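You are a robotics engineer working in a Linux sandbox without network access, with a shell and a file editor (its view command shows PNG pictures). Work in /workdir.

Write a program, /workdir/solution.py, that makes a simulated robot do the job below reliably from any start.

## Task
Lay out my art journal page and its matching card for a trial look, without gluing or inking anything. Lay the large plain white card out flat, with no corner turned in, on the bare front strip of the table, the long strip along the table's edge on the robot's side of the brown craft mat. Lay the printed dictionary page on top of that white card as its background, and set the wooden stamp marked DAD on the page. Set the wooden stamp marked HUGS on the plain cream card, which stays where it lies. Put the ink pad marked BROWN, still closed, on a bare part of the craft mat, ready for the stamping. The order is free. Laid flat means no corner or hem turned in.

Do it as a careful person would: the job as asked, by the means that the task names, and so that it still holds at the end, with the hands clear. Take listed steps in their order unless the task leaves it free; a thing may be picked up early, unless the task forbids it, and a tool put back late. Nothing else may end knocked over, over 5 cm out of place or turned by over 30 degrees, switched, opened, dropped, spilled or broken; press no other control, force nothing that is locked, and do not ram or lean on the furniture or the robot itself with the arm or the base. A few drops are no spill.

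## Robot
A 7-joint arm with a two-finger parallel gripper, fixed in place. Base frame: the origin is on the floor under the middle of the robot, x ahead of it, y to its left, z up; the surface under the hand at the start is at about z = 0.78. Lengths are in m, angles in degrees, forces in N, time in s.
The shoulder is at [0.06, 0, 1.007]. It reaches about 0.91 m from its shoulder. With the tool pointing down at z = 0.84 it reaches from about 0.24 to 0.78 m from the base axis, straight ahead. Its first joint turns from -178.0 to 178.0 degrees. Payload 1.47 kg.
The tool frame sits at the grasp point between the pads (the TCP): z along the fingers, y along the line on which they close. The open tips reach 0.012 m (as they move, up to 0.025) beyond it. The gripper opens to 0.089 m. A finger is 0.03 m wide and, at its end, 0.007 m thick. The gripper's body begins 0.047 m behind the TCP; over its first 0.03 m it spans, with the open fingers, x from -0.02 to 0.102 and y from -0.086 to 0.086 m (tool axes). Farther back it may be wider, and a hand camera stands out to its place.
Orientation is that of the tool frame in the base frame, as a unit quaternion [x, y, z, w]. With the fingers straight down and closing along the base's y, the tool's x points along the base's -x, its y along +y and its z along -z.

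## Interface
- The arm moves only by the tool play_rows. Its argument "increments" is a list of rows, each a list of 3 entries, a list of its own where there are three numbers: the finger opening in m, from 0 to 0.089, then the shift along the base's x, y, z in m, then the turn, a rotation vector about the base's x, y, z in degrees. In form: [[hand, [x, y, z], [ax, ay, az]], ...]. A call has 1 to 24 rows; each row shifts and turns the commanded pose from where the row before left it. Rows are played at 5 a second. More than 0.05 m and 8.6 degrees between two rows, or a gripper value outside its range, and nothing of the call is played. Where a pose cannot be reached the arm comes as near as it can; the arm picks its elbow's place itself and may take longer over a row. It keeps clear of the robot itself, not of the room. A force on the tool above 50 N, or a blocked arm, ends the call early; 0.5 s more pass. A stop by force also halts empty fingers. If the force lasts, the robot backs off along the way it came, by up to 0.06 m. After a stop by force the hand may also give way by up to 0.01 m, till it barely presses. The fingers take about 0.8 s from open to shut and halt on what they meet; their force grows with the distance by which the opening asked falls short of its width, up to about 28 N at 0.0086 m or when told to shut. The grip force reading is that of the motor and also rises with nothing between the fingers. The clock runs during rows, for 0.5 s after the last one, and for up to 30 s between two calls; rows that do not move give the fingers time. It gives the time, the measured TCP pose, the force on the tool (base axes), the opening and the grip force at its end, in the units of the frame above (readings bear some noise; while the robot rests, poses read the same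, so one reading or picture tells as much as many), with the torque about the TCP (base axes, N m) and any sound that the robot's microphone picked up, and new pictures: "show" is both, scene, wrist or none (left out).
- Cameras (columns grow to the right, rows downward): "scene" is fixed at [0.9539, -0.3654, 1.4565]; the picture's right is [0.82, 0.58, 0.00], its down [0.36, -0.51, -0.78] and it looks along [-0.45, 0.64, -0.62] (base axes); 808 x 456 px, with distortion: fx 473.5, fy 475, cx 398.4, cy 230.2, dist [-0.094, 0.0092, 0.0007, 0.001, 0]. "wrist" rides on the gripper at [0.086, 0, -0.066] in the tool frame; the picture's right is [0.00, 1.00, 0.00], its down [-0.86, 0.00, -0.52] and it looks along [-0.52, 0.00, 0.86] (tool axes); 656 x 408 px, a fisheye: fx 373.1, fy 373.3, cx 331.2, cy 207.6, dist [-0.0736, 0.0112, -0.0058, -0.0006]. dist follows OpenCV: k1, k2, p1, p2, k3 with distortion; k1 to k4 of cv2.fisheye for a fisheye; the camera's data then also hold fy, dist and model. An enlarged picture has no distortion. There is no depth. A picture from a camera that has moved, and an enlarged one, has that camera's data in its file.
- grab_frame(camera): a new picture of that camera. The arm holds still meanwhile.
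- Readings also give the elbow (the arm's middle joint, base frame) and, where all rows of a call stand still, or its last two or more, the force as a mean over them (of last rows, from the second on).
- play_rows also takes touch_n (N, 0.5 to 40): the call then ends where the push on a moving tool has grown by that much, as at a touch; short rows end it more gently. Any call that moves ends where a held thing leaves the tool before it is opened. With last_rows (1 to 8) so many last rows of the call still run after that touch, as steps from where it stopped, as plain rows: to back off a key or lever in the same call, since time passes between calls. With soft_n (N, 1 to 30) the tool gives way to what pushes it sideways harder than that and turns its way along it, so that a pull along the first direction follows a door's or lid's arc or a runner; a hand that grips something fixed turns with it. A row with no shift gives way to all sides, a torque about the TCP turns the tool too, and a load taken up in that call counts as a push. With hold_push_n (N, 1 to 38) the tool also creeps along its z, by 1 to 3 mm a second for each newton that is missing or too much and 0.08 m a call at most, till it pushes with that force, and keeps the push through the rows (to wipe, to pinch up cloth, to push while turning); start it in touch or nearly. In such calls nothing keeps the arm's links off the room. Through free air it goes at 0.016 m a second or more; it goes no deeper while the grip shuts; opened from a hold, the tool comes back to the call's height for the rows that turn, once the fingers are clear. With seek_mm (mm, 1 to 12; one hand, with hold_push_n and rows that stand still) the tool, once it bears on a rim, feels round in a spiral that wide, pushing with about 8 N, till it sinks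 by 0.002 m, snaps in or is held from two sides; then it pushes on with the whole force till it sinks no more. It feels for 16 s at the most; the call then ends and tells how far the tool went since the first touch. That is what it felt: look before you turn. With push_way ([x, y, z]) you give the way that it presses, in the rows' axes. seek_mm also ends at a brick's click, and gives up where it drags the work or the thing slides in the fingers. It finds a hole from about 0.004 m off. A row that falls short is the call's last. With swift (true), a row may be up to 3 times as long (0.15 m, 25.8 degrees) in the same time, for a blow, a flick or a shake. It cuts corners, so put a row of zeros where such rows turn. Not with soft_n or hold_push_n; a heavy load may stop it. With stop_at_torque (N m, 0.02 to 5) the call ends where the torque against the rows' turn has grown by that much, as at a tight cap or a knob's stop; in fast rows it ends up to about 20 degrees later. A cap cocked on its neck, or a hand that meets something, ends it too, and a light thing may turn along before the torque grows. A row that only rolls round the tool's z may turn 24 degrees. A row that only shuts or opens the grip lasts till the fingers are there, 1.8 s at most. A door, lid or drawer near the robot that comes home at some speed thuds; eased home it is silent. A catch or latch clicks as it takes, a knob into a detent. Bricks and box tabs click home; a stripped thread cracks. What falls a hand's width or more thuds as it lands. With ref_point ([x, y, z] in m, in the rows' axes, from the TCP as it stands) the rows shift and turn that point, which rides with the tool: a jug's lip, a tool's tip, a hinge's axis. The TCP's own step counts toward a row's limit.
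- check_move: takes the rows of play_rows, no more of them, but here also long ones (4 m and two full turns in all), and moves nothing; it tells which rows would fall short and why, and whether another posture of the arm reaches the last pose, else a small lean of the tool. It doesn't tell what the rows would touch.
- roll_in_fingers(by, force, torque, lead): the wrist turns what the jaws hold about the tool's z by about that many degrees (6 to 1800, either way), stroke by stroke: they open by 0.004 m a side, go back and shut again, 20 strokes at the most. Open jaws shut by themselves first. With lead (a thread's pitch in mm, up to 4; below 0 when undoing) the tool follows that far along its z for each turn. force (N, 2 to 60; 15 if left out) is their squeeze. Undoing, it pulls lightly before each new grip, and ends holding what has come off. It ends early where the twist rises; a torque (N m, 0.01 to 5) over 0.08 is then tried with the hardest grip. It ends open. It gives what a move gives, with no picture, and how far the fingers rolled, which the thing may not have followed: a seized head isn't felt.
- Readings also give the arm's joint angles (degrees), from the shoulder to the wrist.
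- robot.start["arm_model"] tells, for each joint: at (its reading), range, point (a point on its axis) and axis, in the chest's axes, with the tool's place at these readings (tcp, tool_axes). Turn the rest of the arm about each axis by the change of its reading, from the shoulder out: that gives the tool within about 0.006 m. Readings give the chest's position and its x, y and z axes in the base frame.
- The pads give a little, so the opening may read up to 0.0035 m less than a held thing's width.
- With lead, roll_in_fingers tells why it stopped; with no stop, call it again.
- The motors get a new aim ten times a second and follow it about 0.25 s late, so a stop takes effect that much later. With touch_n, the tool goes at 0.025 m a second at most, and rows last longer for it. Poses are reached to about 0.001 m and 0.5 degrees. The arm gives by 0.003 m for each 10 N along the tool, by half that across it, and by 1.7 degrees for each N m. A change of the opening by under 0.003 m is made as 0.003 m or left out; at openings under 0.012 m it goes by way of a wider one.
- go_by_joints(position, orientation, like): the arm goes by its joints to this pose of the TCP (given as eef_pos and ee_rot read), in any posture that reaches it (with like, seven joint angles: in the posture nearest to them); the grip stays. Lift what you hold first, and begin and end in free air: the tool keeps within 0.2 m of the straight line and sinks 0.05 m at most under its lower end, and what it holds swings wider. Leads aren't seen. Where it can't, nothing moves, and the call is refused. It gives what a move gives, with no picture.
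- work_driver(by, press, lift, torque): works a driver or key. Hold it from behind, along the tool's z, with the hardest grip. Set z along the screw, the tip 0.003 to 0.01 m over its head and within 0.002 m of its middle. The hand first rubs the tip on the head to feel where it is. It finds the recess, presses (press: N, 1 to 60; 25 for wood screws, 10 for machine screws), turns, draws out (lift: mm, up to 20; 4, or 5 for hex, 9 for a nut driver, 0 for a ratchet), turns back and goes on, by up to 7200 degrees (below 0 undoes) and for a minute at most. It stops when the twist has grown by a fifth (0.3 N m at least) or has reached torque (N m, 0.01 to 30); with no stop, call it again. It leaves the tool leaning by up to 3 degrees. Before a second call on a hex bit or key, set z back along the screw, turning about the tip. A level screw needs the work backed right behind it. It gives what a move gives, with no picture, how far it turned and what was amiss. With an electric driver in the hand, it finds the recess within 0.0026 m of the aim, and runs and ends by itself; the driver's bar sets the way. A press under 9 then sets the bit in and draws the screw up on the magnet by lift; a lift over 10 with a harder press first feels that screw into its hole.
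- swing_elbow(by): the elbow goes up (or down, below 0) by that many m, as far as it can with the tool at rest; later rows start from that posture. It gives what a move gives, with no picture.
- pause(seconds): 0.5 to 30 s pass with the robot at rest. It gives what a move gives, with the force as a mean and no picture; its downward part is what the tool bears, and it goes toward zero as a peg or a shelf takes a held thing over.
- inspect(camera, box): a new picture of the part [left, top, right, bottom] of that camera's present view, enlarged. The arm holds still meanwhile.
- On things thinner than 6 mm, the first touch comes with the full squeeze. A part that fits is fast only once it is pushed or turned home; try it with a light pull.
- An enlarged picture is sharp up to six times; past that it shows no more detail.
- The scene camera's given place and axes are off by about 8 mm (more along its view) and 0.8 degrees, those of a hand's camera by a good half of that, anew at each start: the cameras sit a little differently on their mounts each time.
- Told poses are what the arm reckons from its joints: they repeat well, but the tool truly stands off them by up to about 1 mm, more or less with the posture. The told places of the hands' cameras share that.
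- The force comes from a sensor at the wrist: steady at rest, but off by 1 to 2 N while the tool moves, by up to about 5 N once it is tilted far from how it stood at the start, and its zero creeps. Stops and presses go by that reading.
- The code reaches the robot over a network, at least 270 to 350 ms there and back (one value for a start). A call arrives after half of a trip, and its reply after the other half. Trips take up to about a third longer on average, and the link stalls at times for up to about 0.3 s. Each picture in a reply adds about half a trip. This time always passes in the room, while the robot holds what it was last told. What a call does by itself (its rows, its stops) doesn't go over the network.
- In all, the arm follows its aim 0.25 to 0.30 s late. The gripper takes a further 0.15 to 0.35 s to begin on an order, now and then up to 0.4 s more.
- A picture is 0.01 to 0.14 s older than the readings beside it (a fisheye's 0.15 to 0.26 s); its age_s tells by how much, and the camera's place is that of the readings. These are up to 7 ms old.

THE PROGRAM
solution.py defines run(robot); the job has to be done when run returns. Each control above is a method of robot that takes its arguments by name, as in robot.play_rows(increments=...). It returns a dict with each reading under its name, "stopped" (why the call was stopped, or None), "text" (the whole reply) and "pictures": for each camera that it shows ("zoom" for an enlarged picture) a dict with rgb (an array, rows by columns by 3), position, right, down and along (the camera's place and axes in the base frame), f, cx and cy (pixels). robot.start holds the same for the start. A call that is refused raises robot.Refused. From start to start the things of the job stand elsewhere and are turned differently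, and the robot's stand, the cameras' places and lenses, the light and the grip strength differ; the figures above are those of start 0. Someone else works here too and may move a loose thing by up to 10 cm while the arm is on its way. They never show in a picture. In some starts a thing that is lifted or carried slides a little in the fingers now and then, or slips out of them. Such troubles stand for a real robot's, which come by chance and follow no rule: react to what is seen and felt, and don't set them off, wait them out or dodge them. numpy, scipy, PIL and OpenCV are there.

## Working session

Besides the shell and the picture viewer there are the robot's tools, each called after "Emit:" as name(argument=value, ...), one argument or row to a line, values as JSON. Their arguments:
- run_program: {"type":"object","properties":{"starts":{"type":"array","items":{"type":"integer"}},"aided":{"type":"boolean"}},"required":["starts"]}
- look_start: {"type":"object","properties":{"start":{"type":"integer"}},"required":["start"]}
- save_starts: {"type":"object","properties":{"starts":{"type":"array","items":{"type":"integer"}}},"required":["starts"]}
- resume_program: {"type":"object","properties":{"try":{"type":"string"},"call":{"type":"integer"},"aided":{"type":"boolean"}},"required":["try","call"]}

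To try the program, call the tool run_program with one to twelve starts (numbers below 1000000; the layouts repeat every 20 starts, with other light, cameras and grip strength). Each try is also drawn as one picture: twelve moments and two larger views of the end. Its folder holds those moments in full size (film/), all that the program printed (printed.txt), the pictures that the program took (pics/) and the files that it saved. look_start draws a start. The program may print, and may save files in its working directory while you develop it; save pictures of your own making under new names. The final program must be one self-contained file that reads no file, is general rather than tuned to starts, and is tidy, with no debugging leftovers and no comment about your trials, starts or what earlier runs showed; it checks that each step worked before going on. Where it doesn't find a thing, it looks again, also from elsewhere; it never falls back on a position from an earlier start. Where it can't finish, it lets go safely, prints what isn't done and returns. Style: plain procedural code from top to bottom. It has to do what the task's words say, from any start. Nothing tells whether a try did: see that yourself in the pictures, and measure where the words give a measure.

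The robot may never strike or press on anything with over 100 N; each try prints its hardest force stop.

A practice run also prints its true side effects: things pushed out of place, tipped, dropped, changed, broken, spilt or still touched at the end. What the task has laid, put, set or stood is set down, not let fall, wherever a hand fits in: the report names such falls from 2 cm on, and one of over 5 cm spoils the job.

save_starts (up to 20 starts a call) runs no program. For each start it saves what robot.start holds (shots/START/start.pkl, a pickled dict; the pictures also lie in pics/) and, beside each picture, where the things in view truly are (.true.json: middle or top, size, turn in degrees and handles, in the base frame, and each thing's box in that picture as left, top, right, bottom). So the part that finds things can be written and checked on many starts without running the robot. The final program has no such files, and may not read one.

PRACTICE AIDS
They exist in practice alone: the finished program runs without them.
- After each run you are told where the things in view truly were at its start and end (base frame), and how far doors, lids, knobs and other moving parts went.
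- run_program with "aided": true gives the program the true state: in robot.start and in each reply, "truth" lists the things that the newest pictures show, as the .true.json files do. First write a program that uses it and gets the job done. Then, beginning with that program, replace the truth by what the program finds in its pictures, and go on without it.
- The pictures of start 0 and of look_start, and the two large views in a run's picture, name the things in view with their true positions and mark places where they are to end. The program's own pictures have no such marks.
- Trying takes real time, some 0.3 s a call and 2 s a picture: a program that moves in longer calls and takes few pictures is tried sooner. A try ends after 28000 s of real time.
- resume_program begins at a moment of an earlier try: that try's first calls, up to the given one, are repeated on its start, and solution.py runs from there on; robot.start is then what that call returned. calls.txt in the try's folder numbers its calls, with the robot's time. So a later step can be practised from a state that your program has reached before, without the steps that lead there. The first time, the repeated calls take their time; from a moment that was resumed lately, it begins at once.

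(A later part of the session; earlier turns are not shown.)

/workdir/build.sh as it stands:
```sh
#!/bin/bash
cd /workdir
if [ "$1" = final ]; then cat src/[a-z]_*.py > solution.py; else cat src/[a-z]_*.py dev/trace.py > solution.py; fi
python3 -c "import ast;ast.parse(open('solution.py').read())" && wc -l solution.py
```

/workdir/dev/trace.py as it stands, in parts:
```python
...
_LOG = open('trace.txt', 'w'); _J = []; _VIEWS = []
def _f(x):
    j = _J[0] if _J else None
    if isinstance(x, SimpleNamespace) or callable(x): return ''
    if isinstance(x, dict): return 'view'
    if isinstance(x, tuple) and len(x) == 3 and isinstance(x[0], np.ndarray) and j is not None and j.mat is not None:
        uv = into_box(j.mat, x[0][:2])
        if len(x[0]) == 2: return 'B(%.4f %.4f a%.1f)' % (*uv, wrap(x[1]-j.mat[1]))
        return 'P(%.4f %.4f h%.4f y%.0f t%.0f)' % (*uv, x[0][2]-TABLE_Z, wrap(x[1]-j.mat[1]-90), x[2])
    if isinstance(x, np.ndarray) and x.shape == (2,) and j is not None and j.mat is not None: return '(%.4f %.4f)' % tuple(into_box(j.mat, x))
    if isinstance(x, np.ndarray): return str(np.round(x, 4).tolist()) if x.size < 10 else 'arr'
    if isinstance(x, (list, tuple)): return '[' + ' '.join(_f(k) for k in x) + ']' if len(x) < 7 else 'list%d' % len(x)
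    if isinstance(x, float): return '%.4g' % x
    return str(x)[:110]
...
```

```bash
cd /workdir; cat src/e_carry.py src/f_sheets.py
```

```text
# ---------------------------------------------------------------- lifting and carrying

def grip_pose(name, xy, yaw, tilt, width):
    """The pose in which the shut fingers hold a thing low down by its sides, just clear of the table."""
    clearance = 0.004 if name == "BROWN" else 0.006
    cos, sin = heading(tilt)
    pads = at_height(xy, clearance + 0.015 * sin + 0.008 * cos)
    return pads - (tip_length(width) - 0.008) * tool_turn(yaw, tilt).apply(UP), yaw, tilt


def crowding(job, name, pose, opening):
    """How much the fingers and the hand would have to do with other things in a pose."""
    def block(*spans):
        points = np.stack(np.meshgrid(*[np.arange(a, b + 1e-6, 0.01) for a, b in spans]), axis=-1).reshape(-1, 3)
        return pose[0] + tool_turn(*pose[1:]).apply(np.vstack([points, points * [1, -1, 1]]))

    fingers = block((-0.02, 0.02), (opening / 2, opening / 2 + 0.02), (-0.02, 0.02))
    hand = block((-0.04, 0.12), (0.005, 0.095), (-0.05, -0.04))
    touched = cluttered(job, fingers).mean() + 2 * cluttered(job, hand).mean()
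    for other, box in job.things.items():
        if other != name:
            touched += np.mean(gap(box, fingers[:, :2]) < 0.002)
    return float(touched)


def plan_grip(job, name, target):
    """The pose to take a thing in, the pose to set it down in, and its width between the fingers."""
    box = job.things[name]
    best = (np.inf, None)
    for quarter in range(4):
        width = box[2][1 - quarter % 2]
        if width > OPEN - 0.015:
            continue
        for tilt in (0, 10, 18, 25, 31, 37):
            take = grip_pose(name, box[0], box[1] + 90 * quarter, tilt, width)
            if not (reachable(take) and reachable(raised(take, HOVER))):
                continue
            wound = wrap(take[1] - azimuth(take[0]))
            cost = 20 * crowding(job, name, take, OPEN) + 0.02 * tilt + 0.4 * (quarter % 2) + 0.003 * abs(wound)
            for turn in range(-90, 91, 15):
                leave = grip_pose(name, target, azimuth(target) + turn, tilt, width)
                total = cost + 0.003 * abs(turn - wound)
                if total < best[0] and reachable(leave) and reachable(raised(leave, HOVER)):
                    total += 20 * crowding(job, name, leave, width + 0.02)
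                    best = min(best, (total, (take, leave, width)), key=lambda item: item[0])
    if best[1] is None:
        raise Failed(f"{name} is out of reach")
    return best[1]


def plan_way(job, name, start, end):
    """Poses to carry a thing along, over bare table if it can be, and how high to lift it."""
    radius = np.hypot(*THINGS[name][0]) / 2 + 0.015
    around = grid((np.zeros(2), 0.0, (2 * radius, 2 * radius)), 0.008).reshape(-1, 2)
    around = around[np.linalg.norm(around, axis=1) < radius]
    sideways = heading(bearing(end[0] - start[0]) + 90)
    best = (np.inf, None)
    for aside in (0.0, -0.05, 0.05, -0.1, 0.1, -0.15, 0.15, -0.2, 0.2):
        for share in (0.5, 0.3, 0.7):
            position = start[0] + share * (end[0] - start[0]) + np.append(aside * sideways, 0.0)
            turns = [wrap(pose[1] - azimuth(pose[0])) for pose in (start, end)]
            via = (position, azimuth(position) + np.interp(share, [0, 1], turns), start[2])
            poses = between(start, via, 0.02) + between(via, end, 0.02)
            places = np.array([pose[0][:2] for pose in poses])
            below = places[:, None] + around
            over = cluttered(job, at_height(below, 0.005))
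            for other, box in job.things.items():
                if other != name:
                    over |= gap(box, below) < 0
            crossed = over.any(axis=1)
            brink = into_box(job.mat, places)[:, 1] < 0.05 - job.edge
            cost = len(poses) + 8 * crossed.sum() + 3 * brink.sum()
            if cost < best[0]:
                cost += 100 * sum(not reachable(raised(pose, 0.03)) for pose in poses)
                cost += 100 * sum(crowding(job, name, raised(pose, 0.015), 0.04) for pose in poses[::3])
                best = min(best, (cost, (poses, 0.036 if crossed.any() else 0.015)), key=lambda item: item[0])
    return best[1]


def holding(job, width):
    return -0.006 < job.reading["opening"] - width < 0.006


def take_hold(job, name, target):
    """Grips a thing where it lies now; gives the pose to leave it in and its width, or None."""
    take, leave, width = plan_grip(job, name, target)
    travel(job, raised(take, HOVER))
    box = read_label(snapshot(job), name, job.things[name][0], 0.025)
    if box is None:
        locate(job, name)
        return None
    turn = wrap(box[1] - job.things[name][1], 180)
    job.things[name] = box
    if abs(turn) > 12:
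        return None
    take = grip_pose(name, box[0], take[1] + turn, take[2], width)
    move(job, raised(take, 0.04), step=0.015)
    if not move(job, take, step=0.005, touch_n=7.0):
        hold_still(job, 2, hand=width - 0.012)
        hold_still(job, 2)
        if holding(job, width):
            job.held = name
            return leave, width
        hold_still(job, 2, hand=OPEN)
    rise(job, HOVER)
    locate(job, name)
    return None


def set_down(job):
    """Lowers what is held until it stands, lets go and lifts the hand clear."""
    position, yaw, tilt = pose_now(job)
    width = job.reading["opening"]
    standing = grip_pose(job.held, position[:2], yaw, tilt, width)[0][2]
    if position[2] < standing + 0.016 or not move(job, (np.append(position[:2], standing + 0.014), yaw, tilt),
                                                   step=0.003, touch_n=4.0):
        feel_down(job, standing - 0.004, 2.5)
    hold_still(job, 2, hand=min(OPEN, width + 0.012))
    hold_still(job, 2, hand=min(OPEN, width + 0.03))
    job.held = None
    rise(job, HOVER)


def carry(job, name, target, is_done):
    """Takes a thing to a target, and takes it again until a picture shows it where it should be."""
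    if name not in job.things:
        locate(job, name)
    for _ in range(8):
        if is_done(job.things[name]):
            return
        held = take_hold(job, name, target)
        if held is None:
            continue
        leave, width = held
        start = pose_now(job)
        poses, lift = plan_way(job, name, start, leave)
        poses = between(start, raised(start, lift), 0.008) + [raised(pose, lift) for pose in poses]
        play(job, rows_through(job, poses))
        position, yaw, _ = pose_now(job)
        box = job.things[name]
        job.things[name] = (box[0] + (position - start[0])[:2], box[1] + yaw - start[1], box[2])
        if holding(job, width):
            set_down(job)
        else:
            job.held = None
            rise(job, HOVER)
        hold_still(job, 2, hand=OPEN)
        box = read_label(snapshot(job), name, job.things[name][0], 0.03)
        job.things[name] = box if box is not None else locate(job, name)
    if not is_done(job.things[name]):
        raise Failed(f"{name} could not be set in its place")


def roomy_spots(job, name, area, room):
    """Places in an area, in easy reach, with so much room around them."""
    places = grid(area, 0.02).reshape(-1, 2)
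    places = places[[reachable((at_height(xy, 0.03), azimuth(xy), 10.0)) for xy in places]]
    around = grid((np.zeros(2), 0.0, (2 * room, 2 * room)), 0.01).reshape(-1, 2)
    good = ~cluttered(job, at_height(places[:, None] + around, 0.005)).any(axis=1)
    for other, box in job.things.items():
        if other != name:
            good &= gap(box, places) > room
    return places[good]


def clear_lane(job, lane):
    """Sets aside whichever of the stamps and the pad lies in the lane that the sheets need."""
    def is_clear(box):
        return gap(lane, outline(box, 0.005)[0]).min() > 0.012

    for name in list(job.things):
        if not is_clear(job.things[name]):
            radius = np.hypot(*THINGS[name][0]) / 2
            depth = job.edge - MAT_SIZE[1] / 2
            strip = (from_box(job.mat, [0.0, depth / 2 - job.edge]), job.mat[1], (1.1, depth - 0.12))
            places = roomy_spots(job, name, strip, radius + 0.04)
            places = places[gap(lane, places) > radius + 0.04]
            if not len(places):
                raise Failed(f"there is no room to set {name} aside")
            nearest = np.argmin(np.linalg.norm(places - job.things[name][0], axis=1))
            carry(job, name, places[nearest], is_clear)


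# ---------------------------------------------------------------- sliding the sheets
# Paper holds on paper better than on the table: a press where two sheets lie on each
# other slides both, and a press where the page hangs over the card slides the page alone.

def pressing_pose(xy, yaw, tilt, opening):
    """The pose in which the lowest corners of the fingertips meet the table on both sides of a place."""
    tips = tool_turn(yaw, tilt).apply([-0.015, 0.0, tip_length(opening)])
    return at_height(xy, 0.001) - tips, yaw, tilt


def slide(job, way, opening, force):
    """Presses the fingertips down at the first (place, yaw) of a way and slides them along it."""
    for tilt in (12, 17, 22, 28):
        poses = [pressing_pose(xy, yaw, tilt, opening) for xy, yaw in way]
        if all(reachable(pose) for pose in poses):
            break
    else:
        raise Failed("the sheets are out of reach")
    travel(job, raised(poses[0], 0.04), hand=opening)
    hold_still(job, 1)
    move(job, raised(poses[0], 0.006), step=0.012)
    push = dict(hold_push_n=force, push_way=[0.0, 0.0, -1.0])
    feel_down(job, poses[0][0][2] - 0.004, 1.5)
    hold_still(job, 4, **push)
    rows = []
    for start, end in zip(poses, poses[1:]):
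        steps = [start] + between(start, end, 0.008)
        rows += [[job.hand, (b[0] - a[0]).tolist(), [0.0, 0.0, wrap(b[1] - a[1])]] for a, b in zip(steps, steps[1:])]
    stop = play(job, rows, **push)
    move(job, raised(pose_now(job), 0.04), step=0.008)
    if stop:
        raise Failed(f"a slide was cut short ({stop})")


def carried(box, pivot, shift, turn):
    """A box after the hand at the pivot has shifted and turned it."""
    return from_box((pivot + shift, turn), box[0] - pivot), box[1] + turn, box[2]


def look_at_sheets(job):
    """Finds the page and the white card; a card that doesn't show lies under the page."""
    aim = job.mat[0] if job.page is None else (job.page[0] + job.card[0]) / 2
    for height, turn in ((0.37, 0), (0.42, 35), (0.42, -35)):
        view = look_at(job, aim, height, job.mat[1] + 90 + turn)
        page = find_page(view, (aim, job.mat[1], (0.56, 0.48)))
        if page is None:
            continue
        level = paper_level(view, page)
        area = (page[0], job.mat[1], (0.56, 0.48))
        others = [] if job.cream is None else [job.cream]
        card = find_card(view, area, CARD_SIZE, [page] + others, level)
        if card is None and job.page is not None and uncovered(job.card, job.page) < 0.02:
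            card = carried(job.card, job.page[0], page[0] - job.page[0], wrap(page[1] - job.page[1], 180))
            if uncovered(card, page) > 0.003:
                card = (page[0], page[1], CARD_SIZE)
        if card is not None and job.cream is None:
            job.cream = find_card(view, area, CREAM_SIZE, [page, card], level)
        if card is not None and job.cream is not None:
            job.page, job.card = page, card
            return view
        aim = page[0]
    raise Failed("the page and the cards were not all found")


def uncovered(card, page):
    """How far the card sticks out from under the page."""
    return float(gap(page, corners(card)).max())


def strip_depth(job):
    """The middle of the front strip, across the mat's frame."""
    return -(job.edge + MAT_SIZE[1] / 2) / 2


def on_strip(job):
    across = into_box(job.mat, corners(job.card))[:, 1]
    return across.min() > 0.04 - job.edge and across.max() < -MAT_SIZE[1] / 2 - 0.05


def lane_for_sheets(job):
    """The part of the table that the sheets pass over on their way to the strip."""
    local = into_box(job.mat, np.vstack([corners(job.page), corners(job.card)]))
    middle = (local[:, 0].min() + local[:, 0].max()) / 2
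    width = max(np.ptp(local[:, 0]), np.hypot(*PAGE_SIZE) + 0.02)
    back = max(local[:, 1].max(), strip_depth(job) + 0.14)
    return from_box(job.mat, [middle, (back - job.edge) / 2]), job.mat[1], (width, back + job.edge)


def slide_pair_forward(job):
    """Pins both sheets where they overlap, off the cream card, and slides them to the strip."""
    places = grid(job.page, 0.003).reshape(-1, 2)
    room = np.min([-gap(job.page, places), -gap(job.card, places), gap(job.cream, places) - 0.005], axis=0)
    if room.max() < 0.006:
        raise Failed("the page does not overlap the white card")
    off_middle = np.linalg.norm(places - (job.page[0] + job.card[0]) / 2, axis=1)
    pin = places[np.argmax(np.minimum(room, 0.025) - 0.1 * off_middle)]
    front = into_box(job.mat, np.vstack([corners(job.page), corners(job.card)]))[:, 1].min()
    shift = (0.06 - job.edge - front) * box_axes(job.mat)[1]
    yaw = job.mat[1] + 90
    slide(job, [(pin, yaw), (pin + shift, yaw)], 0.004, 4.0)
    job.page, job.card = (carried(box, pin, shift, 0.0) for box in (job.page, job.card))


def slide_page_over_card(job):
    """Presses the page's overhanging edge, squares the page with the card and pushes it home."""
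    page, card = job.page, job.card
    turn = wrap(card[1] - page[1], 180)
    sides = [(heading(page[1] + angle), size / 2) for angle, size in
             ((90, PAGE_SIZE[1]), (-90, PAGE_SIZE[1]), (0, PAGE_SIZE[0]), (180, PAGE_SIZE[0]))]
    outward, half = max(sides, key=lambda side: gap(card, page[0] + side[0] * side[1]))
    pin = page[0] + outward * (half - 0.0075)
    yaw = bearing(-outward)
    if abs(wrap(yaw - azimuth(pin))) > 120:
        yaw += 180
    outward = heading(bearing(outward) + turn)
    home = card[0] + outward * (half - 0.003)
    way = [(pin, yaw), (home + outward * max(0.4 * (pin - home) @ outward, 0.004), yaw + turn), (home, yaw + turn)]
    slide(job, way, 0.06, 3.0)
    job.page = carried(page, pin, home - pin, turn)


def slide_stack_to_strip(job):
    """Turns page and card together so that they lie along the middle of the strip."""
    pin = job.card[0]
    along = into_box(job.mat, job.lane[0])[0]
    goal = from_box(job.mat, [along, strip_depth(job)])
    turn = wrap(job.mat[1] - job.card[1], 180)
    yaw = azimuth(pin) - turn / 2
    slide(job, [(pin, yaw), (goal, yaw), (goal, yaw + turn)], 0.07, 5.0)
    job.page, job.card = (carried(box, pin, goal - pin, turn) for box in (job.page, job.card))


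def lay_sheets(job):
    """Works on the sheets, looking after each slide, until the page covers the card on the strip."""
    pushes = 0
    for _ in range(10):
        look_at_sheets(job)
        covered = uncovered(job.card, job.page) < (0.008 if pushes < 2 else 0.02)
        if covered and on_strip(job):
            return
        if job.lane is None:
            job.lane = lane_for_sheets(job)
        aim = from_box(job.mat, [into_box(job.mat, job.lane[0])[0], strip_depth(job)])
        if np.linalg.norm(job.card[0] - aim) > 0.15:
            spot_things(job, look_at(job, aim, 0.42, job.mat[1] + 90), THINGS, aim, 0.2)
        before = dict(job.things)
        clear_lane(job, job.lane)
        if any(job.things.get(name) is not box for name, box in before.items()):
            continue
        if gap(job.cream, outline(job.page, 0.01)[0]).min() < 0.01 or gap(job.mat, job.card[0]) < 0:
            slide_pair_forward(job)
        elif not covered:
            slide_page_over_card(job)
            pushes += 1
        else:
            slide_stack_to_strip(job)
    raise Failed("the sheets did not end up in their place")


# ---------------------------------------------------------------- the job

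def within(box, outer, margin):
    return gap(outer, corners(box)).max() < -margin


def look_at_cream_card(job):
    """Finds the cream card, now that the page is off it."""
    aim = job.mat[0] if job.cream is None else job.cream[0]
    for height, turn in ((0.34, 0), (0.4, 30), (0.4, -30)):
        view = look_at(job, aim, height, job.mat[1] + 90 + turn)
        rgb, seen = sample(view, grid((aim, job.mat[1], (0.3, 0.3)), 0.004))
        level = float(np.percentile(whiteness(rgb)[seen], 95))
        cream = find_card(view, (aim, job.mat[1], (0.44, 0.44)), CREAM_SIZE, [job.page, job.card], level)
        if cream is not None:
            job.cream = cream
            return view
    raise Failed("the cream card was not found")


def pad_is_placed(job, box):
    edge = outline(box, 0.005)[0]
    return within(box, job.mat, 0.035) and all(gap(sheet, edge).min() > 0.015
                                               for sheet in (job.cream, job.page, job.card))


def place_pad(job):
    places = roomy_spots(job, "BROWN", (job.mat[0], job.mat[1], np.array(MAT_SIZE) - 0.22), 0.08)
    if not len(places):
        raise Failed("there is no bare part of the mat in reach")
    room = np.min([gap(sheet, places) for sheet in (job.cream, job.page, job.card)], axis=0)
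    nearness = np.linalg.norm(places - SHOULDER[:2], axis=1)
    target = places[np.argmax(np.minimum(room, 0.12) - 0.1 * nearness)]
    carry(job, "BROWN", target, lambda box: pad_is_placed(job, box))


def place_hugs(job):
    look_at_cream_card(job)
    carry(job, "HUGS", job.cream[0], lambda box: within(box, job.cream, 0.008))


def place_dad(job):
    carry(job, "DAD", (job.page[0] + job.card[0]) / 2, lambda box: within(box, job.page, 0.02))


def steps_left(job):
    """Looks at the whole layout anew and gives the steps whose results don't hold."""
    left = []
    view = look_at_cream_card(job)
    seen = spot_things(job, view, ["HUGS", "BROWN"], job.mat[0], 0.25)
    seen += spot_things(job, look_at_sheets(job), ["DAD"], job.page[0], 0.15)
    for name in THINGS:
        if name not in seen:
            locate(job, name)
    if not (on_strip(job) and uncovered(job.card, job.page) < 0.02):
        return list(STEPS)
    if not pad_is_placed(job, job.things["BROWN"]):
        left.append(place_pad)
    if not within(job.things["HUGS"], job.cream, 0.004):
        left.append(place_hugs)
    if not within(job.things["DAD"], job.page, 0.015):
        left.append(place_dad)
    return left


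STEPS = {
    lay_sheets: "the white card laid on the front strip with the dictionary page on it",
    place_pad: "the BROWN ink pad put on a bare part of the mat",
    place_hugs: "the HUGS stamp set on the cream card",
    place_dad: "the DAD stamp set on the page",
}


def let_go(job):
    """Sets down whatever is held and lifts the hand clear of the table."""
    try:
        if job.held is not None:
            set_down(job)
        height = pose_now(job)[0][2] - TABLE_Z
        if height < SAFE_HEIGHT:
            rise(job, SAFE_HEIGHT - height)
    except job.robot.Refused as reason:
        print(f"The hand could not be lifted clear: {reason}")


def attempt(job, step):
    """Does a step; gives (True, its result), or lets go and gives (False, None)."""
    try:
        return True, step(job)
    except (Failed, job.robot.Refused) as reason:
        print(f"Trouble: {reason}")
        let_go(job)
        return False, None


def run(robot):
    job = SimpleNamespace(robot=robot, reading=robot.start, hand=OPEN, held=None, mount=np.zeros(6),
                          mat=None, edge=None, clutter=[], things={}, page=None, card=None, cream=None, lane=None)
    left = list(STEPS)
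    if attempt(job, survey)[0] or attempt(job, survey)[0]:
        for _ in range(3):
            for step in list(left):
                if job.page is None and step is not lay_sheets or step is place_dad and lay_sheets in left:
                    continue
                if attempt(job, step)[0]:
                    left.remove(step)
            if not left:
                checked, undone = attempt(job, steps_left)
                left = undone if checked else list(STEPS)
            if not left:
                break
    let_go(job)
    for step in left:
        print(f"Not done: {STEPS[step]}.")
    if not left:
        print("The trial layout is done.")
```

```bash
cd /workdir; python3 - <<'E'
s=open('dev/trace.py').read()
s=s.replace("def _f(x):\n","def _f(x):\n    try: return _g(x)\n    except Exception as e: return '?'\ndef _g(x):\n")
s=s.replace("isinstance(x[0], np.ndarray) and j is not None and j.mat is not None:","isinstance(x[0], np.ndarray) and x[0].shape in ((2,), (3,)) and np.isscalar(x[1]) and j is not None and j.mat is not None:")
open('dev/trace.py','w').write(s)
E
./build.sh
```

```text
1218 solution.py
```

Emit:
run_program(
  starts=[0,16],
)

```text
start 0: the program ran to its end; ended at 142 s after 70 calls; force stops 0; side effects: none; picture: runs/006_start0/film.png
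truly, at the start (base frame, m): white journal card middle [0.545, 0.559, 0.781], its own corners [[0.423, 0.541, 0.781], [0.518, 0.438, 0.781], [0.667, 0.576, 0.781], [0.573, 0.679, 0.781]], 100% lying open; table front strip top [0.361, 0.29, 0.78], turned -45.0 degrees; dictionary page middle [0.64, 0.502, 0.781], its own corners [[0.518, 0.469, 0.781], [0.641, 0.375, 0.783], [0.761, 0.536, 0.783], [0.639, 0.629, 0.781]], 100% lying open; rubber stamp middle [0.304, 0.487, 0.793], turned 47.0 degrees; rubber stamp middle [0.8, 0.036, 0.793], turned 18.0 degrees; cream card panel middle [0.694, 0.468, 0.781], its own corners [[0.616, 0.407, 0.781], [0.722, 0.374, 0.781], [0.771, 0.528, 0.781], [0.665, 0.562, 0.781]], 100% lying open; ink pad middle [0.56, 0.098, 0.788], turned -27.0 degrees; craft mat top [0.58, 0.552, 0.78], turned -45.0 degrees; brown ink pad lid middle [0.56, 0.098, 0.798], turned to -0.0 degrees (shut 0.0, open 105.0)
truly, at the end (base frame, m): white journal card middle [0.344, 0.356, 0.78], its own corners [[0.222, 0.336, 0.78], [0.319, 0.235, 0.781], [0.465, 0.376, 0.78], [0.368, 0.477, 0.78]], 100% lying open; table front strip top [0.361, 0.29, 0.78], turned -45.0 degrees; dictionary page middle [0.44, 0.302, 0.781], its own corners [[0.319, 0.265, 0.781], [0.446, 0.175, 0.782], [0.56, 0.341, 0.783], [0.435, 0.429, 0.78]], 100% lying open; rubber stamp middle [0.304, 0.487, 0.793], turned 47.0 degrees; rubber stamp middle [0.694, 0.469, 0.794], turned 52.0 degrees; cream card panel middle [0.694, 0.468, 0.781], its own corners [[0.616, 0.407, 0.781], [0.722, 0.374, 0.781], [0.771, 0.528, 0.781], [0.665, 0.562, 0.781]], 100% lying open; ink pad middle [0.526, 0.511, 0.789], turned 3.0 degrees; craft mat top [0.58, 0.552, 0.78], turned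 -45.0 degrees; brown ink pad lid middle [0.526, 0.511, 0.799], turned to 0.0 degrees (shut 0.0, open 105.0); marker cap middle [0.758, 0.401, 0.787], turned -28.0 degrees; marker middle [0.731, 0.348, 0.787], turned -28.0 degrees; burnisher middle [0.327, 0.688, 0.783], turned 42.0 degrees; glue stick cap middle [0.466, 0.828, 0.863], turned -45.0 degrees; glue stick middle [0.466, 0.828, 0.823], turned -45.0 degrees; blue ink pad lid middle [0.824, 0.683, 0.798], turned to -0.0 degrees (shut 0.0, open 105.0); ink pad middle [0.824, 0.683, 0.788], turned -45.0 degrees
truly, parts that move: brown ink pad lid turns from 0 (shut) to 105 (open) degrees: -0 at the start, -0 to -0 on the way, 0 at the end; screw handle turns from 0 (shut) to 360 (open) degrees: 0 at the start, 0 to 0 on the way, 0 at the end; press crank turns from 0 (shut) to 360 (open) degrees: -0 at the start, -0 to -0 on the way, -0 at the end; blue ink pad lid turns from 0 (shut) to 105 (open) degrees: -0 at the start, -0 to -0 on the way, -0 at the end; press platen slides from 0 (shut) to 41 (open) mm: 0 at the start, 0 to 0 on the way, 0 at the end
Trouble: the sheets are out of reach
Trouble: the hand did not get to its place (None)
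Trouble: the hand did not get to its place (None)
Not done: the white card laid on the front strip with the dictionary page on it.
Not done: the DAD stamp set on the page.

start 16: the program ran to its end; ended at 458 s after 322 calls; force stops 0; side effects: none; picture: runs/006_start16/film.png
truly, at the start (base frame, m): white journal card middle [0.475, 0.629, 0.781], its own corners [[0.352, 0.612, 0.781], [0.447, 0.509, 0.781], [0.597, 0.646, 0.781], [0.502, 0.749, 0.781]], 100% lying open; table front strip top [0.29, 0.361, 0.78], turned -45.0 degrees; dictionary page middle [0.569, 0.573, 0.781], its own corners [[0.447, 0.539, 0.781], [0.571, 0.445, 0.783], [0.691, 0.607, 0.783], [0.568, 0.699, 0.781]], 100% lying open; rubber stamp middle [0.189, 0.354, 0.793], turned 120.0 degrees; rubber stamp middle [0.711, 0.228, 0.793], turned 169.0 degrees; cream card panel middle [0.623, 0.538, 0.781], its own corners [[0.546, 0.478, 0.781], [0.652, 0.444, 0.781], [0.7, 0.599, 0.781], [0.595, 0.632, 0.781]], 100% lying open; ink pad middle [0.427, 0.361, 0.788], turned 40.0 degrees; craft mat top [0.509, 0.622, 0.78], turned -45.0 degrees
truly, at the end (base frame, m): white journal card middle [0.475, 0.629, 0.781], its own corners [[0.353, 0.612, 0.781], [0.447, 0.509, 0.781], [0.597, 0.646, 0.781], [0.502, 0.749, 0.781]], 100% lying open; table front strip top [0.29, 0.361, 0.78], turned -45.0 degrees; dictionary page middle [0.567, 0.573, 0.781], its own corners [[0.446, 0.537, 0.781], [0.571, 0.446, 0.783], [0.688, 0.61, 0.783], [0.564, 0.7, 0.781]], 100% lying open; rubber stamp middle [0.085, 0.483, 0.793], turned 132.0 degrees; rubber stamp middle [0.51, 0.255, 0.793], turned 180.0 degrees; cream card panel middle [0.622, 0.54, 0.781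], its own corners [[0.546, 0.478, 0.781], [0.652, 0.446, 0.781], [0.698, 0.602, 0.781], [0.592, 0.633, 0.781]], 100% lying open; ink pad middle [0.427, 0.361, 0.788], turned 40.0 degrees; craft mat top [0.509, 0.622, 0.78], turned -45.0 degrees; brown ink pad lid middle [0.427, 0.361, 0.798], turned to -0.0 degrees (shut 0.0, open 105.0); marker middle [0.66, 0.419, 0.787], turned -28.0 degrees; marker cap middle [0.688, 0.472, 0.787], turned -28.0 degrees
truly, parts that move: brown ink pad lid turns from 0 (shut) to 105 (open) degrees: -0 at the start, -0 to -0 on the way, -0 at the end; screw handle turns from 0 (shut) to 360 (open) degrees: 0 at the start, 0 to 0 on the way, 0 at the end; press platen slides from 0 (shut) to 41 (open) mm: 0 at the start, 0 to 0 on the way, 0 at the end; press crank turns from 0 (shut) to 360 (open) degrees: -0 at the start, -0 to -0 on the way, -0 at the end; blue ink pad lid turns from 0 (shut) to 105 (open) degrees: -0 at the start, -0 to -0 on the way, -0 at the end
Trouble: BROWN could not be set in its place
Trouble: BROWN could not be set in its place
Trouble: BROWN could not be set in its place
Trouble: BROWN could not be set in its place
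Trouble: BROWN could not be set in its place
Trouble: BROWN could not be set in its place
Not done: the white card laid on the front strip with the dictionary page on it.
Not done: the BROWN ink pad put on a bare part of the mat.
Not done: the DAD stamp set on the page.
```

```bash
cd /workdir; cut -c1-230 runs/006_start0/trace.txt
```

```text
   3.8     snapshot 0 [[0.5082, 0.4683, 1.1368] 44.91 21.76] q [48.6, 18.2, -2.7, 73.3, 0.1, 66.7, 1.3]
   3.8 find_workplace  -> view 
   7.6     snapshot 1 P(0.3763 -0.1693 h0.3511 y-15 t28) q [18.0, 24.8, -9.2, 67.5, 14.9, 62.0, -23.8]
   7.6     close_up 2 P(0.3763 -0.1693 h0.3511 y-15 t28) q [18.0, 24.8, -9.2, 67.5, 14.9, 62.0, -23.8]
   7.6 read_label view BROWN (0.3069 -0.3342) 0.012 -> B(0.3064 -0.3352 a18.0) 
   7.6     close_up 3 P(0.3763 -0.1693 h0.3511 y-15 t28) q [18.0, 24.8, -9.2, 67.5, 14.9, 62.0, -23.8]
   7.6 read_label view HUGS (0.5157 -0.2116) 0.012 -> B(0.5169 -0.2136 a62.0) 
   7.6     close_up 4 P(0.3763 -0.1693 h0.3511 y-15 t28) q [18.0, 24.8, -9.2, 67.5, 14.9, 62.0, -23.8]
   7.6 read_label view DAD (0.5159 -0.2124) 0.012 -> None 
  12.2     snapshot 5 P(0.3502 -0.3443 h0.3572 y-10 t23) q [14.2, -4.3, -11.2, 100.8, 11.9, 64.5, -35.4]
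  12.2     close_up 6 P(0.3502 -0.3443 h0.3572 y-10 t23) q [14.2, -4.3, -11.2, 100.8, 11.9, 64.5, -35.4]
  12.2 read_label view DAD (0.5157 -0.2174) 0.012 -> None 
  16.4     snapshot 7 P(0.0456 -0.1497 h0.2648 y-80 t22) q [44.9, 26.4, 8.5, 72.0, -25.8, 81.6, 91.4]
  16.4     close_up 8 P(0.0456 -0.1497 h0.2648 y-80 t22) q [44.9, 26.4, 8.5, 72.0, -25.8, 81.6, 91.4]
  16.4 read_label view DAD (-0.1439 -0.2439) 0.012 -> B(-0.1444 -0.2442 a91.0) 
  21.0     snapshot 9 P(0.0002 -0.3255 h0.3264 y0 t22) q [45.2, -24.6, 2.5, 125.5, 0.2, 57.0, 2.4]
  24.9     snapshot 10 P(-0.0457 -0.1487 h0.2661 y80 t22) q [46.5, 25.8, -4.5, 72.9, 24.1, 79.3, -86.7]
  28.5     snapshot 11 P(-0.2857 -0.3240 h0.3566 y15 t22) q [71.6, -4.3, 11.1, 101.0, -8.5, 63.0, 25.3]
  28.5 calibrate list7 B(0.0000 0.0000 a0.0) -> [[0.0043, 0.0015, -0.0092, 0.0053, -0.0012, -0.0029] B(-0.0017 -0.0060 a0.0) 1335] 
  28.5 find_table_edge list7 B(0.0000 0.0000 a0.0) -> 0.469 
  33.1     snapshot 12 P(0.0001 -0.0551 h0.2764 y-0 t22) q [50.8, 29.6, -5.4, 69.9, 2.6, 58.4, 0.7]
  33.1 find_page view B(0.0000 0.0000 a0.0) -> B(0.0771 0.0068 a97.6) 
  33.1 find_card view B(0.0771 0.0068 a0.0) [0.203 0.14] [B(0.0771 0.0068 a97.6)] 6.04 -> B(-0.0298 -0.0202 a87.4) 
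  33.1 find_card view B(0.0771 0.0068 a0.0) [0.162 0.111] [B(0.0771 0.0068 a97.6) B(-0.0298 -0.0202 a87.4)] 6.04 -> B(0.1410 0.0206 a117.4) 
  33.1 look_at_sheets page B(0.0771 0.0068 a97.6) card B(-0.0298 -0.0202 a87.4) cream B(0.1410 0.0206 a117.4) unc 0.1189
  33.1 lane_for_sheets  -> B(0.0315 -0.1761 a0.0) 
  37.8     snapshot 13 P(0.0311 -0.3844 h0.3270 y0 t22) q [51.6, -37.9, -5.7, 134.4, -4.9, 61.3, 2.7]
  37.8     close_up 14 P(0.0311 -0.3844 h0.3270 y0 t22) q [51.6, -37.9, -5.7, 134.4, -4.9, 61.3, 2.7]
  37.8 read_label view HUGS (-0.1502 -0.2440) 0.012 -> None 
  37.8     close_up 15 P(0.0311 -0.3844 h0.3270 y0 t22) q [51.6, -37.9, -5.7, 134.4, -4.9, 61.3, 2.7]
  37.8 read_label view DAD (-0.1503 -0.2420) 0.012 -> B(-0.1487 -0.2427 a92.0) 
  48.3     play 9 {'touch_n': 1.5} P(0.0202 0.0199 h0.0306 y0 t22) F [0.0, -0.3, 0.3] T [0.03, 0.02, 0.02] o 0.0036 stopped in row 6: the force on the tool changed by as much as was asked; the commanded pose now lies
  49.9     play 4 {'hold_push_n': 4.0} P(0.0201 0.0200 h0.0304 y0 t22) F [0.0, -0.4, 4.2] T [0.01, 0.03, 0.01] o 0.0036 
  58.8     play 36 {'hold_push_n': 4.0} P(0.0200 -0.2645 h0.0298 y0 t22) F [0.9, 0.4, 4.3] T [0.07, 0.01, 0.01] o 0.0036 
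  60.9 slide  [[(0.0201 0.0143) 45.05] [(0.0201 -0.2698) 45.05]] 0.004 4 -> None 
  63.3     snapshot 16 P(0.0239 -0.3467 h0.2769 y0 t22) q [54.9, -30.1, -8.5, 137.3, -6.2, 50.9, 4.5]
  63.3 find_page view B(0.0237 -0.2909 a0.0) -> B(0.0866 -0.2634 a9.3) 
  63.3 find_card view B(0.0866 -0.2634 a0.0) [0.203 0.14] [B(0.0866 -0.2634 a9.3) B(0.1410 0.0206 a117.4)] 5.979 -> B(-0.0290 -0.3062 a89.0) 
  63.3 look_at_sheets page B(0.0866 -0.2634 a9.3) card B(-0.0290 -0.3062 a89.0) cream B(0.1410 0.0206 a117.4) unc 0.1125
  63.3 plan_grip  BROWN (-0.0100 -0.0700) -> [P(0.3079 -0.3294 h0.0227 y-72 t0) P(-0.0100 -0.0700 h0.0227 y-42 t0) 0.068] 
  68.8     snapshot 17 P(0.3077 -0.3291 h0.0871 y-72 t-0) q [29.2, 16.3, -18.8, 114.5, 6.6, 50.4, 33.8]
  68.8 read_label view BROWN (0.3079 -0.3294) 0.025 -> B(0.3056 -0.3362 a18.0) 
  73.0     play 8 {'touch_n': 7.0} P(0.3060 -0.3356 h0.0227 y-72 t0) F [0.3, 0.0, 0.0] T [0.01, 0.04, -0.01] o 0.0888 
  76.1 take_hold  BROWN (-0.0100 -0.0700) -> [P(-0.0100 -0.0700 h0.0227 y-42 t0) 0.068] o 0.0680
  76.1 plan_way  BROWN P(0.3057 -0.3357 h0.0224 y-72 t0) P(-0.0100 -0.0700 h0.0227 y-42 t0) -> [list22 0.015] 
  85.8     play 17 {'touch_n': 2.5} P(-0.0099 -0.0686 h0.0237 y-42 t0) F [-0.2, -0.4, 0.8] T [0.08, 0.0, 0.0] o 0.068 stopped in row 16: the force on the tool changed by as much as was asked; the commanded pose now lie
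  91.0 set_down  -> None 
  92.2     snapshot 18 P(-0.0101 -0.0692 h0.0883 y-42 t0) q [50.6, 52.7, -5.5, 54.7, 4.4, 72.8, 43.0]
  92.2 read_label view BROWN (-0.0095 -0.0702) 0.03 -> B(-0.0108 -0.0682 a49.0) 
  92.2 carry  BROWN (-0.0100 -0.0700)  -> None 
  96.4     snapshot 19 P(0.1414 -0.0343 h0.2474 y0 t22) q [29.2, 38.6, 9.2, 60.4, -2.3, 59.8, -9.0]
  96.4 find_card view B(0.1410 0.0206 a0.0) [0.162 0.111] [B(0.0866 -0.2634 a9.3) B(-0.0290 -0.3062 a89.0)] 6.082 -> B(0.1402 0.0204 a117.4) 
  96.4 plan_grip  HUGS (0.1402 0.0204) -> [P(0.5153 -0.2141 h0.0342 y-28 t25) P(0.1410 0.0136 h0.0342 y6 t25) 0.035] 
 100.8     snapshot 20 P(0.5155 -0.2141 h0.1010 y-28 t25) q [-0.9, 41.4, 3.5, 81.1, 8.1, 33.3, -21.7]
 100.8 read_label view HUGS (0.5185 -0.2081) 0.025 -> B(0.5215 -0.2110 a63.0) 
 105.1     play 8 {'touch_n': 7.0} P(0.5179 -0.2172 h0.0347 y-27 t25) F [0.1, -0.1, -0.1] T [0.02, 0.0, 0.01] o 0.0888 
 108.4 take_hold  HUGS (0.1402 0.0204) -> [P(0.1410 0.0136 h0.0342 y6 t25) 0.035] o 0.0352
 108.4 plan_way  HUGS P(0.5179 -0.2173 h0.0348 y-27 t25) P(0.1410 0.0136 h0.0342 y6 t25) -> [list26 0.015] 
 118.8     play 16 {'touch_n': 2.5} P(0.1411 0.0131 h0.0414 y6 t25) F [0.1, 0.1, 0.8] T [0.01, 0.03, 0.01] o 0.0348 stopped in row 10: the force on the tool changed by as much as was asked; the commanded pose now lie
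 123.8 set_down  -> None 
 125.5     snapshot 21 P(0.1414 0.0133 h0.1061 y6 t25) q [28.6, 53.5, 11.0, 59.9, -1.8, 43.1, -17.0]
 125.5 read_label view HUGS (0.1445 0.0190) 0.03 -> B(0.1397 0.0205 a97.0) 
 125.5 carry  HUGS (0.1402 0.0204)  -> None 
 129.7     snapshot 22 P(0.0290 -0.3400 h0.2758 y-0 t22) q [28.2, -29.2, 13.3, 136.4, 10.4, 50.7, -9.0]
 129.7 find_page view B(0.0288 -0.2848 a0.0) -> B(0.0884 -0.2663 a12.1) 
 129.7 find_card view B(0.0884 -0.2663 a0.0) [0.203 0.14] [B(0.0884 -0.2663 a12.1) B(0.1402 0.0204 a117.4)] 5.983 -> B(-0.0285 -0.3059 a89.0) 
 129.7 look_at_sheets page B(0.0884 -0.2663 a12.1) card B(-0.0285 -0.3059 a89.0) cream B(0.1402 0.0204 a117.4) unc 0.1150
 129.7 plan_grip  BROWN (-0.2600 -0.2998) -> [P(-0.0108 -0.0682 h0.0227 y-41 t0) P(-0.2600 -0.2998 h0.0227 y-13 t0) 0.068] 
 137.2     snapshot 23 P(0.0297 -0.3409 h0.2754 y-0 t22) q [18.7, -30.8, 21.0, 136.3, 16.6, 51.7, -13.8]
 137.2 find_page view B(0.0299 -0.2861 a0.0) -> B(0.0873 -0.2668 a12.6) 
 137.2 find_card view B(0.0873 -0.2668 a0.0) [0.203 0.14] [B(0.0873 -0.2668 a12.6) B(0.1402 0.0204 a117.4)] 5.988 -> B(-0.0286 -0.3063 a89.0) 
 137.2 look_at_sheets page B(0.0873 -0.2668 a12.6) card B(-0.0286 -0.3063 a89.0) cream B(0.1402 0.0204 a117.4) unc 0.1145
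 137.2 plan_grip  BROWN (-0.2600 -0.2998) -> [P(-0.0108 -0.0682 h0.0227 y-41 t0) P(-0.2600 -0.2998 h0.0227 y-13 t0) 0.068] 
```

```bash
cd /workdir; cut -c1-230 runs/006_start16/trace.txt | head -90
```

```text
   3.0     snapshot 0 [[0.4584, 0.5181, 1.1364] 45.09 22.09] q [61.8, 19.7, -11.0, 71.7, 1.0, 67.0, 6.8]
   3.0 find_workplace  -> view 
   6.8     snapshot 1 P(0.3857 -0.1339 h0.3571 y-15 t22) q [30.4, 29.8, -16.0, 56.8, 12.9, 73.2, -13.5]
   6.8     close_up 2 P(0.3857 -0.1339 h0.3571 y-15 t22) q [30.4, 29.8, -16.0, 56.8, 12.9, 73.2, -13.5]
   6.8 read_label view HUGS (0.4223 -0.1382) 0.012 -> B(0.4229 -0.1396 a-146.0) 
   6.8     close_up 3 P(0.3857 -0.1339 h0.3571 y-15 t22) q [30.4, 29.8, -16.0, 56.8, 12.9, 73.2, -13.5]
   6.8 read_label view DAD (0.4223 -0.1382) 0.012 -> None 
  10.7     snapshot 4 P(0.3504 -0.3445 h0.3562 y-10 t22) q [31.7, -15.9, -16.5, 112.1, 3.5, 62.5, -21.1]
  10.7     close_up 5 P(0.3504 -0.3445 h0.3562 y-10 t22) q [31.7, -15.9, -16.5, 112.1, 3.5, 62.5, -21.1]
  10.7 read_label view BROWN (0.1228 -0.2472) 0.012 -> B(0.1241 -0.2470 a86.0) 
  10.7     close_up 6 P(0.3504 -0.3445 h0.3562 y-10 t22) q [31.7, -15.9, -16.5, 112.1, 3.5, 62.5, -21.1]
  10.7 read_label view DAD (0.4215 -0.1368) 0.012 -> None 
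  15.8     snapshot 7 P(0.0449 -0.1494 h0.2657 y-80 t22) q [56.9, 31.8, 5.2, 62.9, -24.5, 88.4, 97.7]
  19.9     snapshot 8 P(0.0009 -0.3249 h0.3271 y-0 t22) q [56.4, -21.1, 5.2, 122.3, -4.9, 57.5, 18.5]
  19.9     close_up 9 P(0.0009 -0.3249 h0.3271 y-0 t22) q [56.4, -21.1, 5.2, 122.3, -4.9, 57.5, 18.5]
  19.9 read_label view DAD (-0.0372 -0.4205) 0.012 -> B(-0.0367 -0.4196 a165.0) 
  24.6     snapshot 10 P(-0.0454 -0.1491 h0.2674 y80 t22) q [53.8, 26.5, -1.6, 72.2, 22.2, 75.3, -77.5]
  28.1     snapshot 11 P(-0.2869 -0.3238 h0.3562 y15 t22) q [87.7, 9.2, 4.3, 84.8, -13.3, 67.5, 35.3]
  28.1 calibrate list7 B(0.0000 0.0000 a0.0) -> [[-0.0093, -0.003, 0.0005, 0.0018, 0.0049, 0.0068] B(-0.0065 -0.0066 a0.0) 1256] 
  28.1 find_table_edge list7 B(0.0000 0.0000 a0.0) -> 0.469 
  33.0     snapshot 12 P(0.0010 -0.0552 h0.2758 y0 t22) q [63.1, 33.2, -11.2, 64.7, 3.0, 61.0, 8.6]
  33.0 find_page view B(0.0000 0.0000 a0.0) -> B(0.0765 0.0067 a97.4) 
  33.0 find_card view B(0.0765 0.0067 a0.0) [0.203 0.14] [B(0.0765 0.0067 a97.4)] 6.073 -> B(-0.0297 -0.0203 a87.5) 
  33.0 find_card view B(0.0765 0.0067 a0.0) [0.162 0.111] [B(0.0765 0.0067 a97.4) B(-0.0297 -0.0203 a87.5)] 6.073 -> B(0.1408 0.0207 a117.4) 
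  33.0 look_at_sheets page B(0.0765 0.0067 a97.4) card B(-0.0297 -0.0203 a87.5) cream B(0.1408 0.0207 a117.4) unc 0.1178
  33.0 lane_for_sheets  -> B(0.0311 -0.1763 a0.0) 
  37.4     snapshot 13 P(0.0305 -0.3846 h0.3259 y-0 t22) q [70.4, -35.0, -5.8, 132.4, -12.4, 62.2, 24.0]
  37.4     close_up 14 P(0.0305 -0.3846 h0.3259 y-0 t22) q [70.4, -35.0, -5.8, 132.4, -12.4, 62.2, 24.0]
  37.4 read_label view BROWN (0.1270 -0.2438) 0.012 -> B(0.1267 -0.2451 a85.0) 
  37.4     close_up 15 P(0.0305 -0.3846 h0.3259 y-0 t22) q [70.4, -35.0, -5.8, 132.4, -12.4, 62.2, 24.0]
  37.4 read_label view HUGS (-0.0346 -0.4167) 0.012 -> None 
  37.4     close_up 16 P(0.0305 -0.3846 h0.3259 y-0 t22) q [70.4, -35.0, -5.8, 132.4, -12.4, 62.2, 24.0]
  37.4 read_label view DAD (-0.0366 -0.4162) 0.012 -> B(-0.0356 -0.4174 a164.0) 
  37.4 plan_grip  BROWN (0.2800 -0.2598) -> [P(0.1267 -0.2451 h0.0227 y-5 t0) P(0.2800 -0.2598 h0.0227 y-17 t0) 0.068] 
  42.8     snapshot 17 P(0.1275 -0.2449 h0.0888 y-5 t0) q [65.1, 15.8, -21.8, 115.4, 7.7, 50.0, -0.9]
  42.8 read_label view BROWN (0.1267 -0.2451) 0.025 -> None 
  45.8     snapshot 18 P(0.1252 -0.3003 h0.2463 y-0 t22) q [64.6, -20.4, -18.1, 134.1, -9.9, 43.7, 7.6]
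  45.8     close_up 19 P(0.1252 -0.3003 h0.2463 y-0 t22) q [64.6, -20.4, -18.1, 134.1, -9.9, 43.7, 7.6]
  45.8 read_label view BROWN (0.1267 -0.2451) 0.012 -> B(0.1269 -0.2448 a85.0) 
  45.8 locate  BROWN -> B(0.1269 -0.2448 a85.0) 
  45.8 take_hold  BROWN (0.2800 -0.2598) -> None o 0.0888
  45.8 plan_grip  BROWN (0.2800 -0.2598) -> [P(0.1269 -0.2448 h0.0227 y-5 t0) P(0.2800 -0.2598 h0.0227 y-17 t0) 0.068] 
  49.5     snapshot 20 P(0.1283 -0.2448 h0.0873 y-5 t0) q [66.1, 16.0, -23.0, 115.5, 8.4, 49.8, -1.6]
  49.5 read_label view BROWN (0.1269 -0.2448) 0.025 -> None 
  52.5     snapshot 21 P(0.1249 -0.2999 h0.2460 y-1 t22) q [65.9, -20.5, -19.1, 134.1, -10.9, 43.7, 8.6]
  52.5     close_up 22 P(0.1249 -0.2999 h0.2460 y-1 t22) q [65.9, -20.5, -19.1, 134.1, -10.9, 43.7, 8.6]
  52.5 read_label view BROWN (0.1269 -0.2448) 0.012 -> B(0.1266 -0.2450 a85.0) 
  52.5 locate  BROWN -> B(0.1266 -0.2450 a85.0) 
  52.5 take_hold  BROWN (0.2800 -0.2598) -> None o 0.0888
  52.5 plan_grip  BROWN (0.2800 -0.2598) -> [P(0.1266 -0.2450 h0.0227 y-5 t0) P(0.2800 -0.2598 h0.0227 y-17 t0) 0.068] 
  56.1     snapshot 23 P(0.1277 -0.2449 h0.0879 y-5 t-0) q [67.2, 16.2, -24.1, 115.2, 8.5, 50.3, -1.4]
  56.1 read_label view BROWN (0.1266 -0.2450) 0.025 -> None 
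  59.1     snapshot 24 P(0.1256 -0.3004 h0.2466 y-0 t22) q [68.9, -21.1, -21.9, 134.2, -12.5, 43.9, 9.3]
  59.1     close_up 25 P(0.1256 -0.3004 h0.2466 y-0 t22) q [68.9, -21.1, -21.9, 134.2, -12.5, 43.9, 9.3]
  59.1 read_label view BROWN (0.1268 -0.2431) 0.012 -> B(0.1269 -0.2448 a85.0) 
  59.1 locate  BROWN -> B(0.1269 -0.2448 a85.0) 
  59.1 take_hold  BROWN (0.2800 -0.2598) -> None o 0.0888
  59.1 plan_grip  BROWN (0.2800 -0.2598) -> [P(0.1269 -0.2448 h0.0227 y-5 t0) P(0.2800 -0.2598 h0.0227 y-17 t0) 0.068] 
  62.7     snapshot 26 P(0.1271 -0.2442 h0.0877 y-5 t-0) q [66.7, 16.4, -23.5, 114.9, 8.5, 50.4, -1.7]
  62.7 read_label view BROWN (0.1269 -0.2448) 0.025 -> None 
  65.8     snapshot 27 P(0.1266 -0.3003 h0.2459 y-0 t22) q [70.1, -21.2, -23.2, 134.2, -13.0, 43.9, 9.7]
  65.8     close_up 28 P(0.1266 -0.3003 h0.2459 y-0 t22) q [70.1, -21.2, -23.2, 134.2, -13.0, 43.9, 9.7]
  65.8 read_label view BROWN (0.1269 -0.2448) 0.012 -> B(0.1267 -0.2445 a86.0) 
  65.8 locate  BROWN -> B(0.1267 -0.2445 a86.0) 
  65.8 take_hold  BROWN (0.2800 -0.2598) -> None o 0.0888
  65.8 plan_grip  BROWN (0.2800 -0.2598) -> [P(0.1267 -0.2445 h0.0227 y-4 t0) P(0.2800 -0.2598 h0.0227 y-17 t0) 0.068] 
  69.4     snapshot 29 P(0.1274 -0.2439 h0.0881 y-4 t-0) q [67.9, 16.6, -24.7, 114.7, 8.5, 50.6, -2.2]
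  69.4 read_label view BROWN (0.1267 -0.2445) 0.025 -> None 
  72.4     snapshot 30 P(0.1258 -0.2996 h0.2458 y-0 t22) q [71.4, -21.3, -24.4, 134.2, -13.4, 43.8, 10.0]
  72.4     close_up 31 P(0.1258 -0.2996 h0.2458 y-0 t22) q [71.4, -21.3, -24.4, 134.2, -13.4, 43.8, 10.0]
  72.4 read_label view BROWN (0.1267 -0.2445) 0.012 -> B(0.1269 -0.2448 a85.0) 
  72.4 locate  BROWN -> B(0.1269 -0.2448 a85.0) 
  72.4 take_hold  BROWN (0.2800 -0.2598) -> None o 0.0888
  72.4 plan_grip  BROWN (0.2800 -0.2598) -> [P(0.1269 -0.2448 h0.0227 y-5 t0) P(0.2800 -0.2598 h0.0227 y-17 t0) 0.068] 
  76.1     snapshot 32 P(0.1271 -0.2443 h0.0885 y-5 t0) q [69.1, 16.4, -26.0, 115.1, 9.3, 50.3, -1.7]
  76.1 read_label view BROWN (0.1269 -0.2448) 0.025 -> None 
  79.2     snapshot 33 P(0.1266 -0.3001 h0.2458 y0 t22) q [72.9, -21.5, -25.7, 133.9, -14.3, 44.3, 10.3]
  79.2     close_up 34 P(0.1266 -0.3001 h0.2458 y0 t22) q [72.9, -21.5, -25.7, 133.9, -14.3, 44.3, 10.3]
  79.2 read_label view BROWN (0.1269 -0.2448) 0.012 -> B(0.1271 -0.2451 a85.0) 
  79.2 locate  BROWN -> B(0.1271 -0.2451 a85.0) 
  79.2 take_hold  BROWN (0.2800 -0.2598) -> None o 0.0888
  79.2 plan_grip  BROWN (0.2800 -0.2598) -> [P(0.1271 -0.2451 h0.0227 y-5 t0) P(0.2800 -0.2598 h0.0227 y-17 t0) 0.068] 
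  83.2     snapshot 35 P(0.1276 -0.2452 h0.0883 y-5 t-0) q [72.6, 16.9, -29.8, 115.2, 10.7, 50.6, -2.8]
  83.2 read_label view BROWN (0.1271 -0.2451) 0.025 -> None 
  86.2     snapshot 36 P(0.1268 -0.3007 h0.2462 y-0 t22) q [74.3, -22.1, -27.1, 134.2, -15.3, 44.3, 11.4]
  86.2     close_up 37 P(0.1268 -0.3007 h0.2462 y-0 t22) q [74.3, -22.1, -27.1, 134.2, -15.3, 44.3, 11.4]
  86.2 read_label view BROWN (0.1252 -0.2449) 0.012 -> B(0.1269 -0.2447 a85.0) 
  86.2 locate  BROWN -> B(0.1269 -0.2447 a85.0) 
  86.2 take_hold  BROWN (0.2800 -0.2598) -> None o 0.0888
  86.2 plan_grip  BROWN (0.2800 -0.2598) -> [P(0.1269 -0.2447 h0.0227 y-5 t0) P(0.2800 -0.2598 h0.0227 y-17 t0) 0.068] 
```

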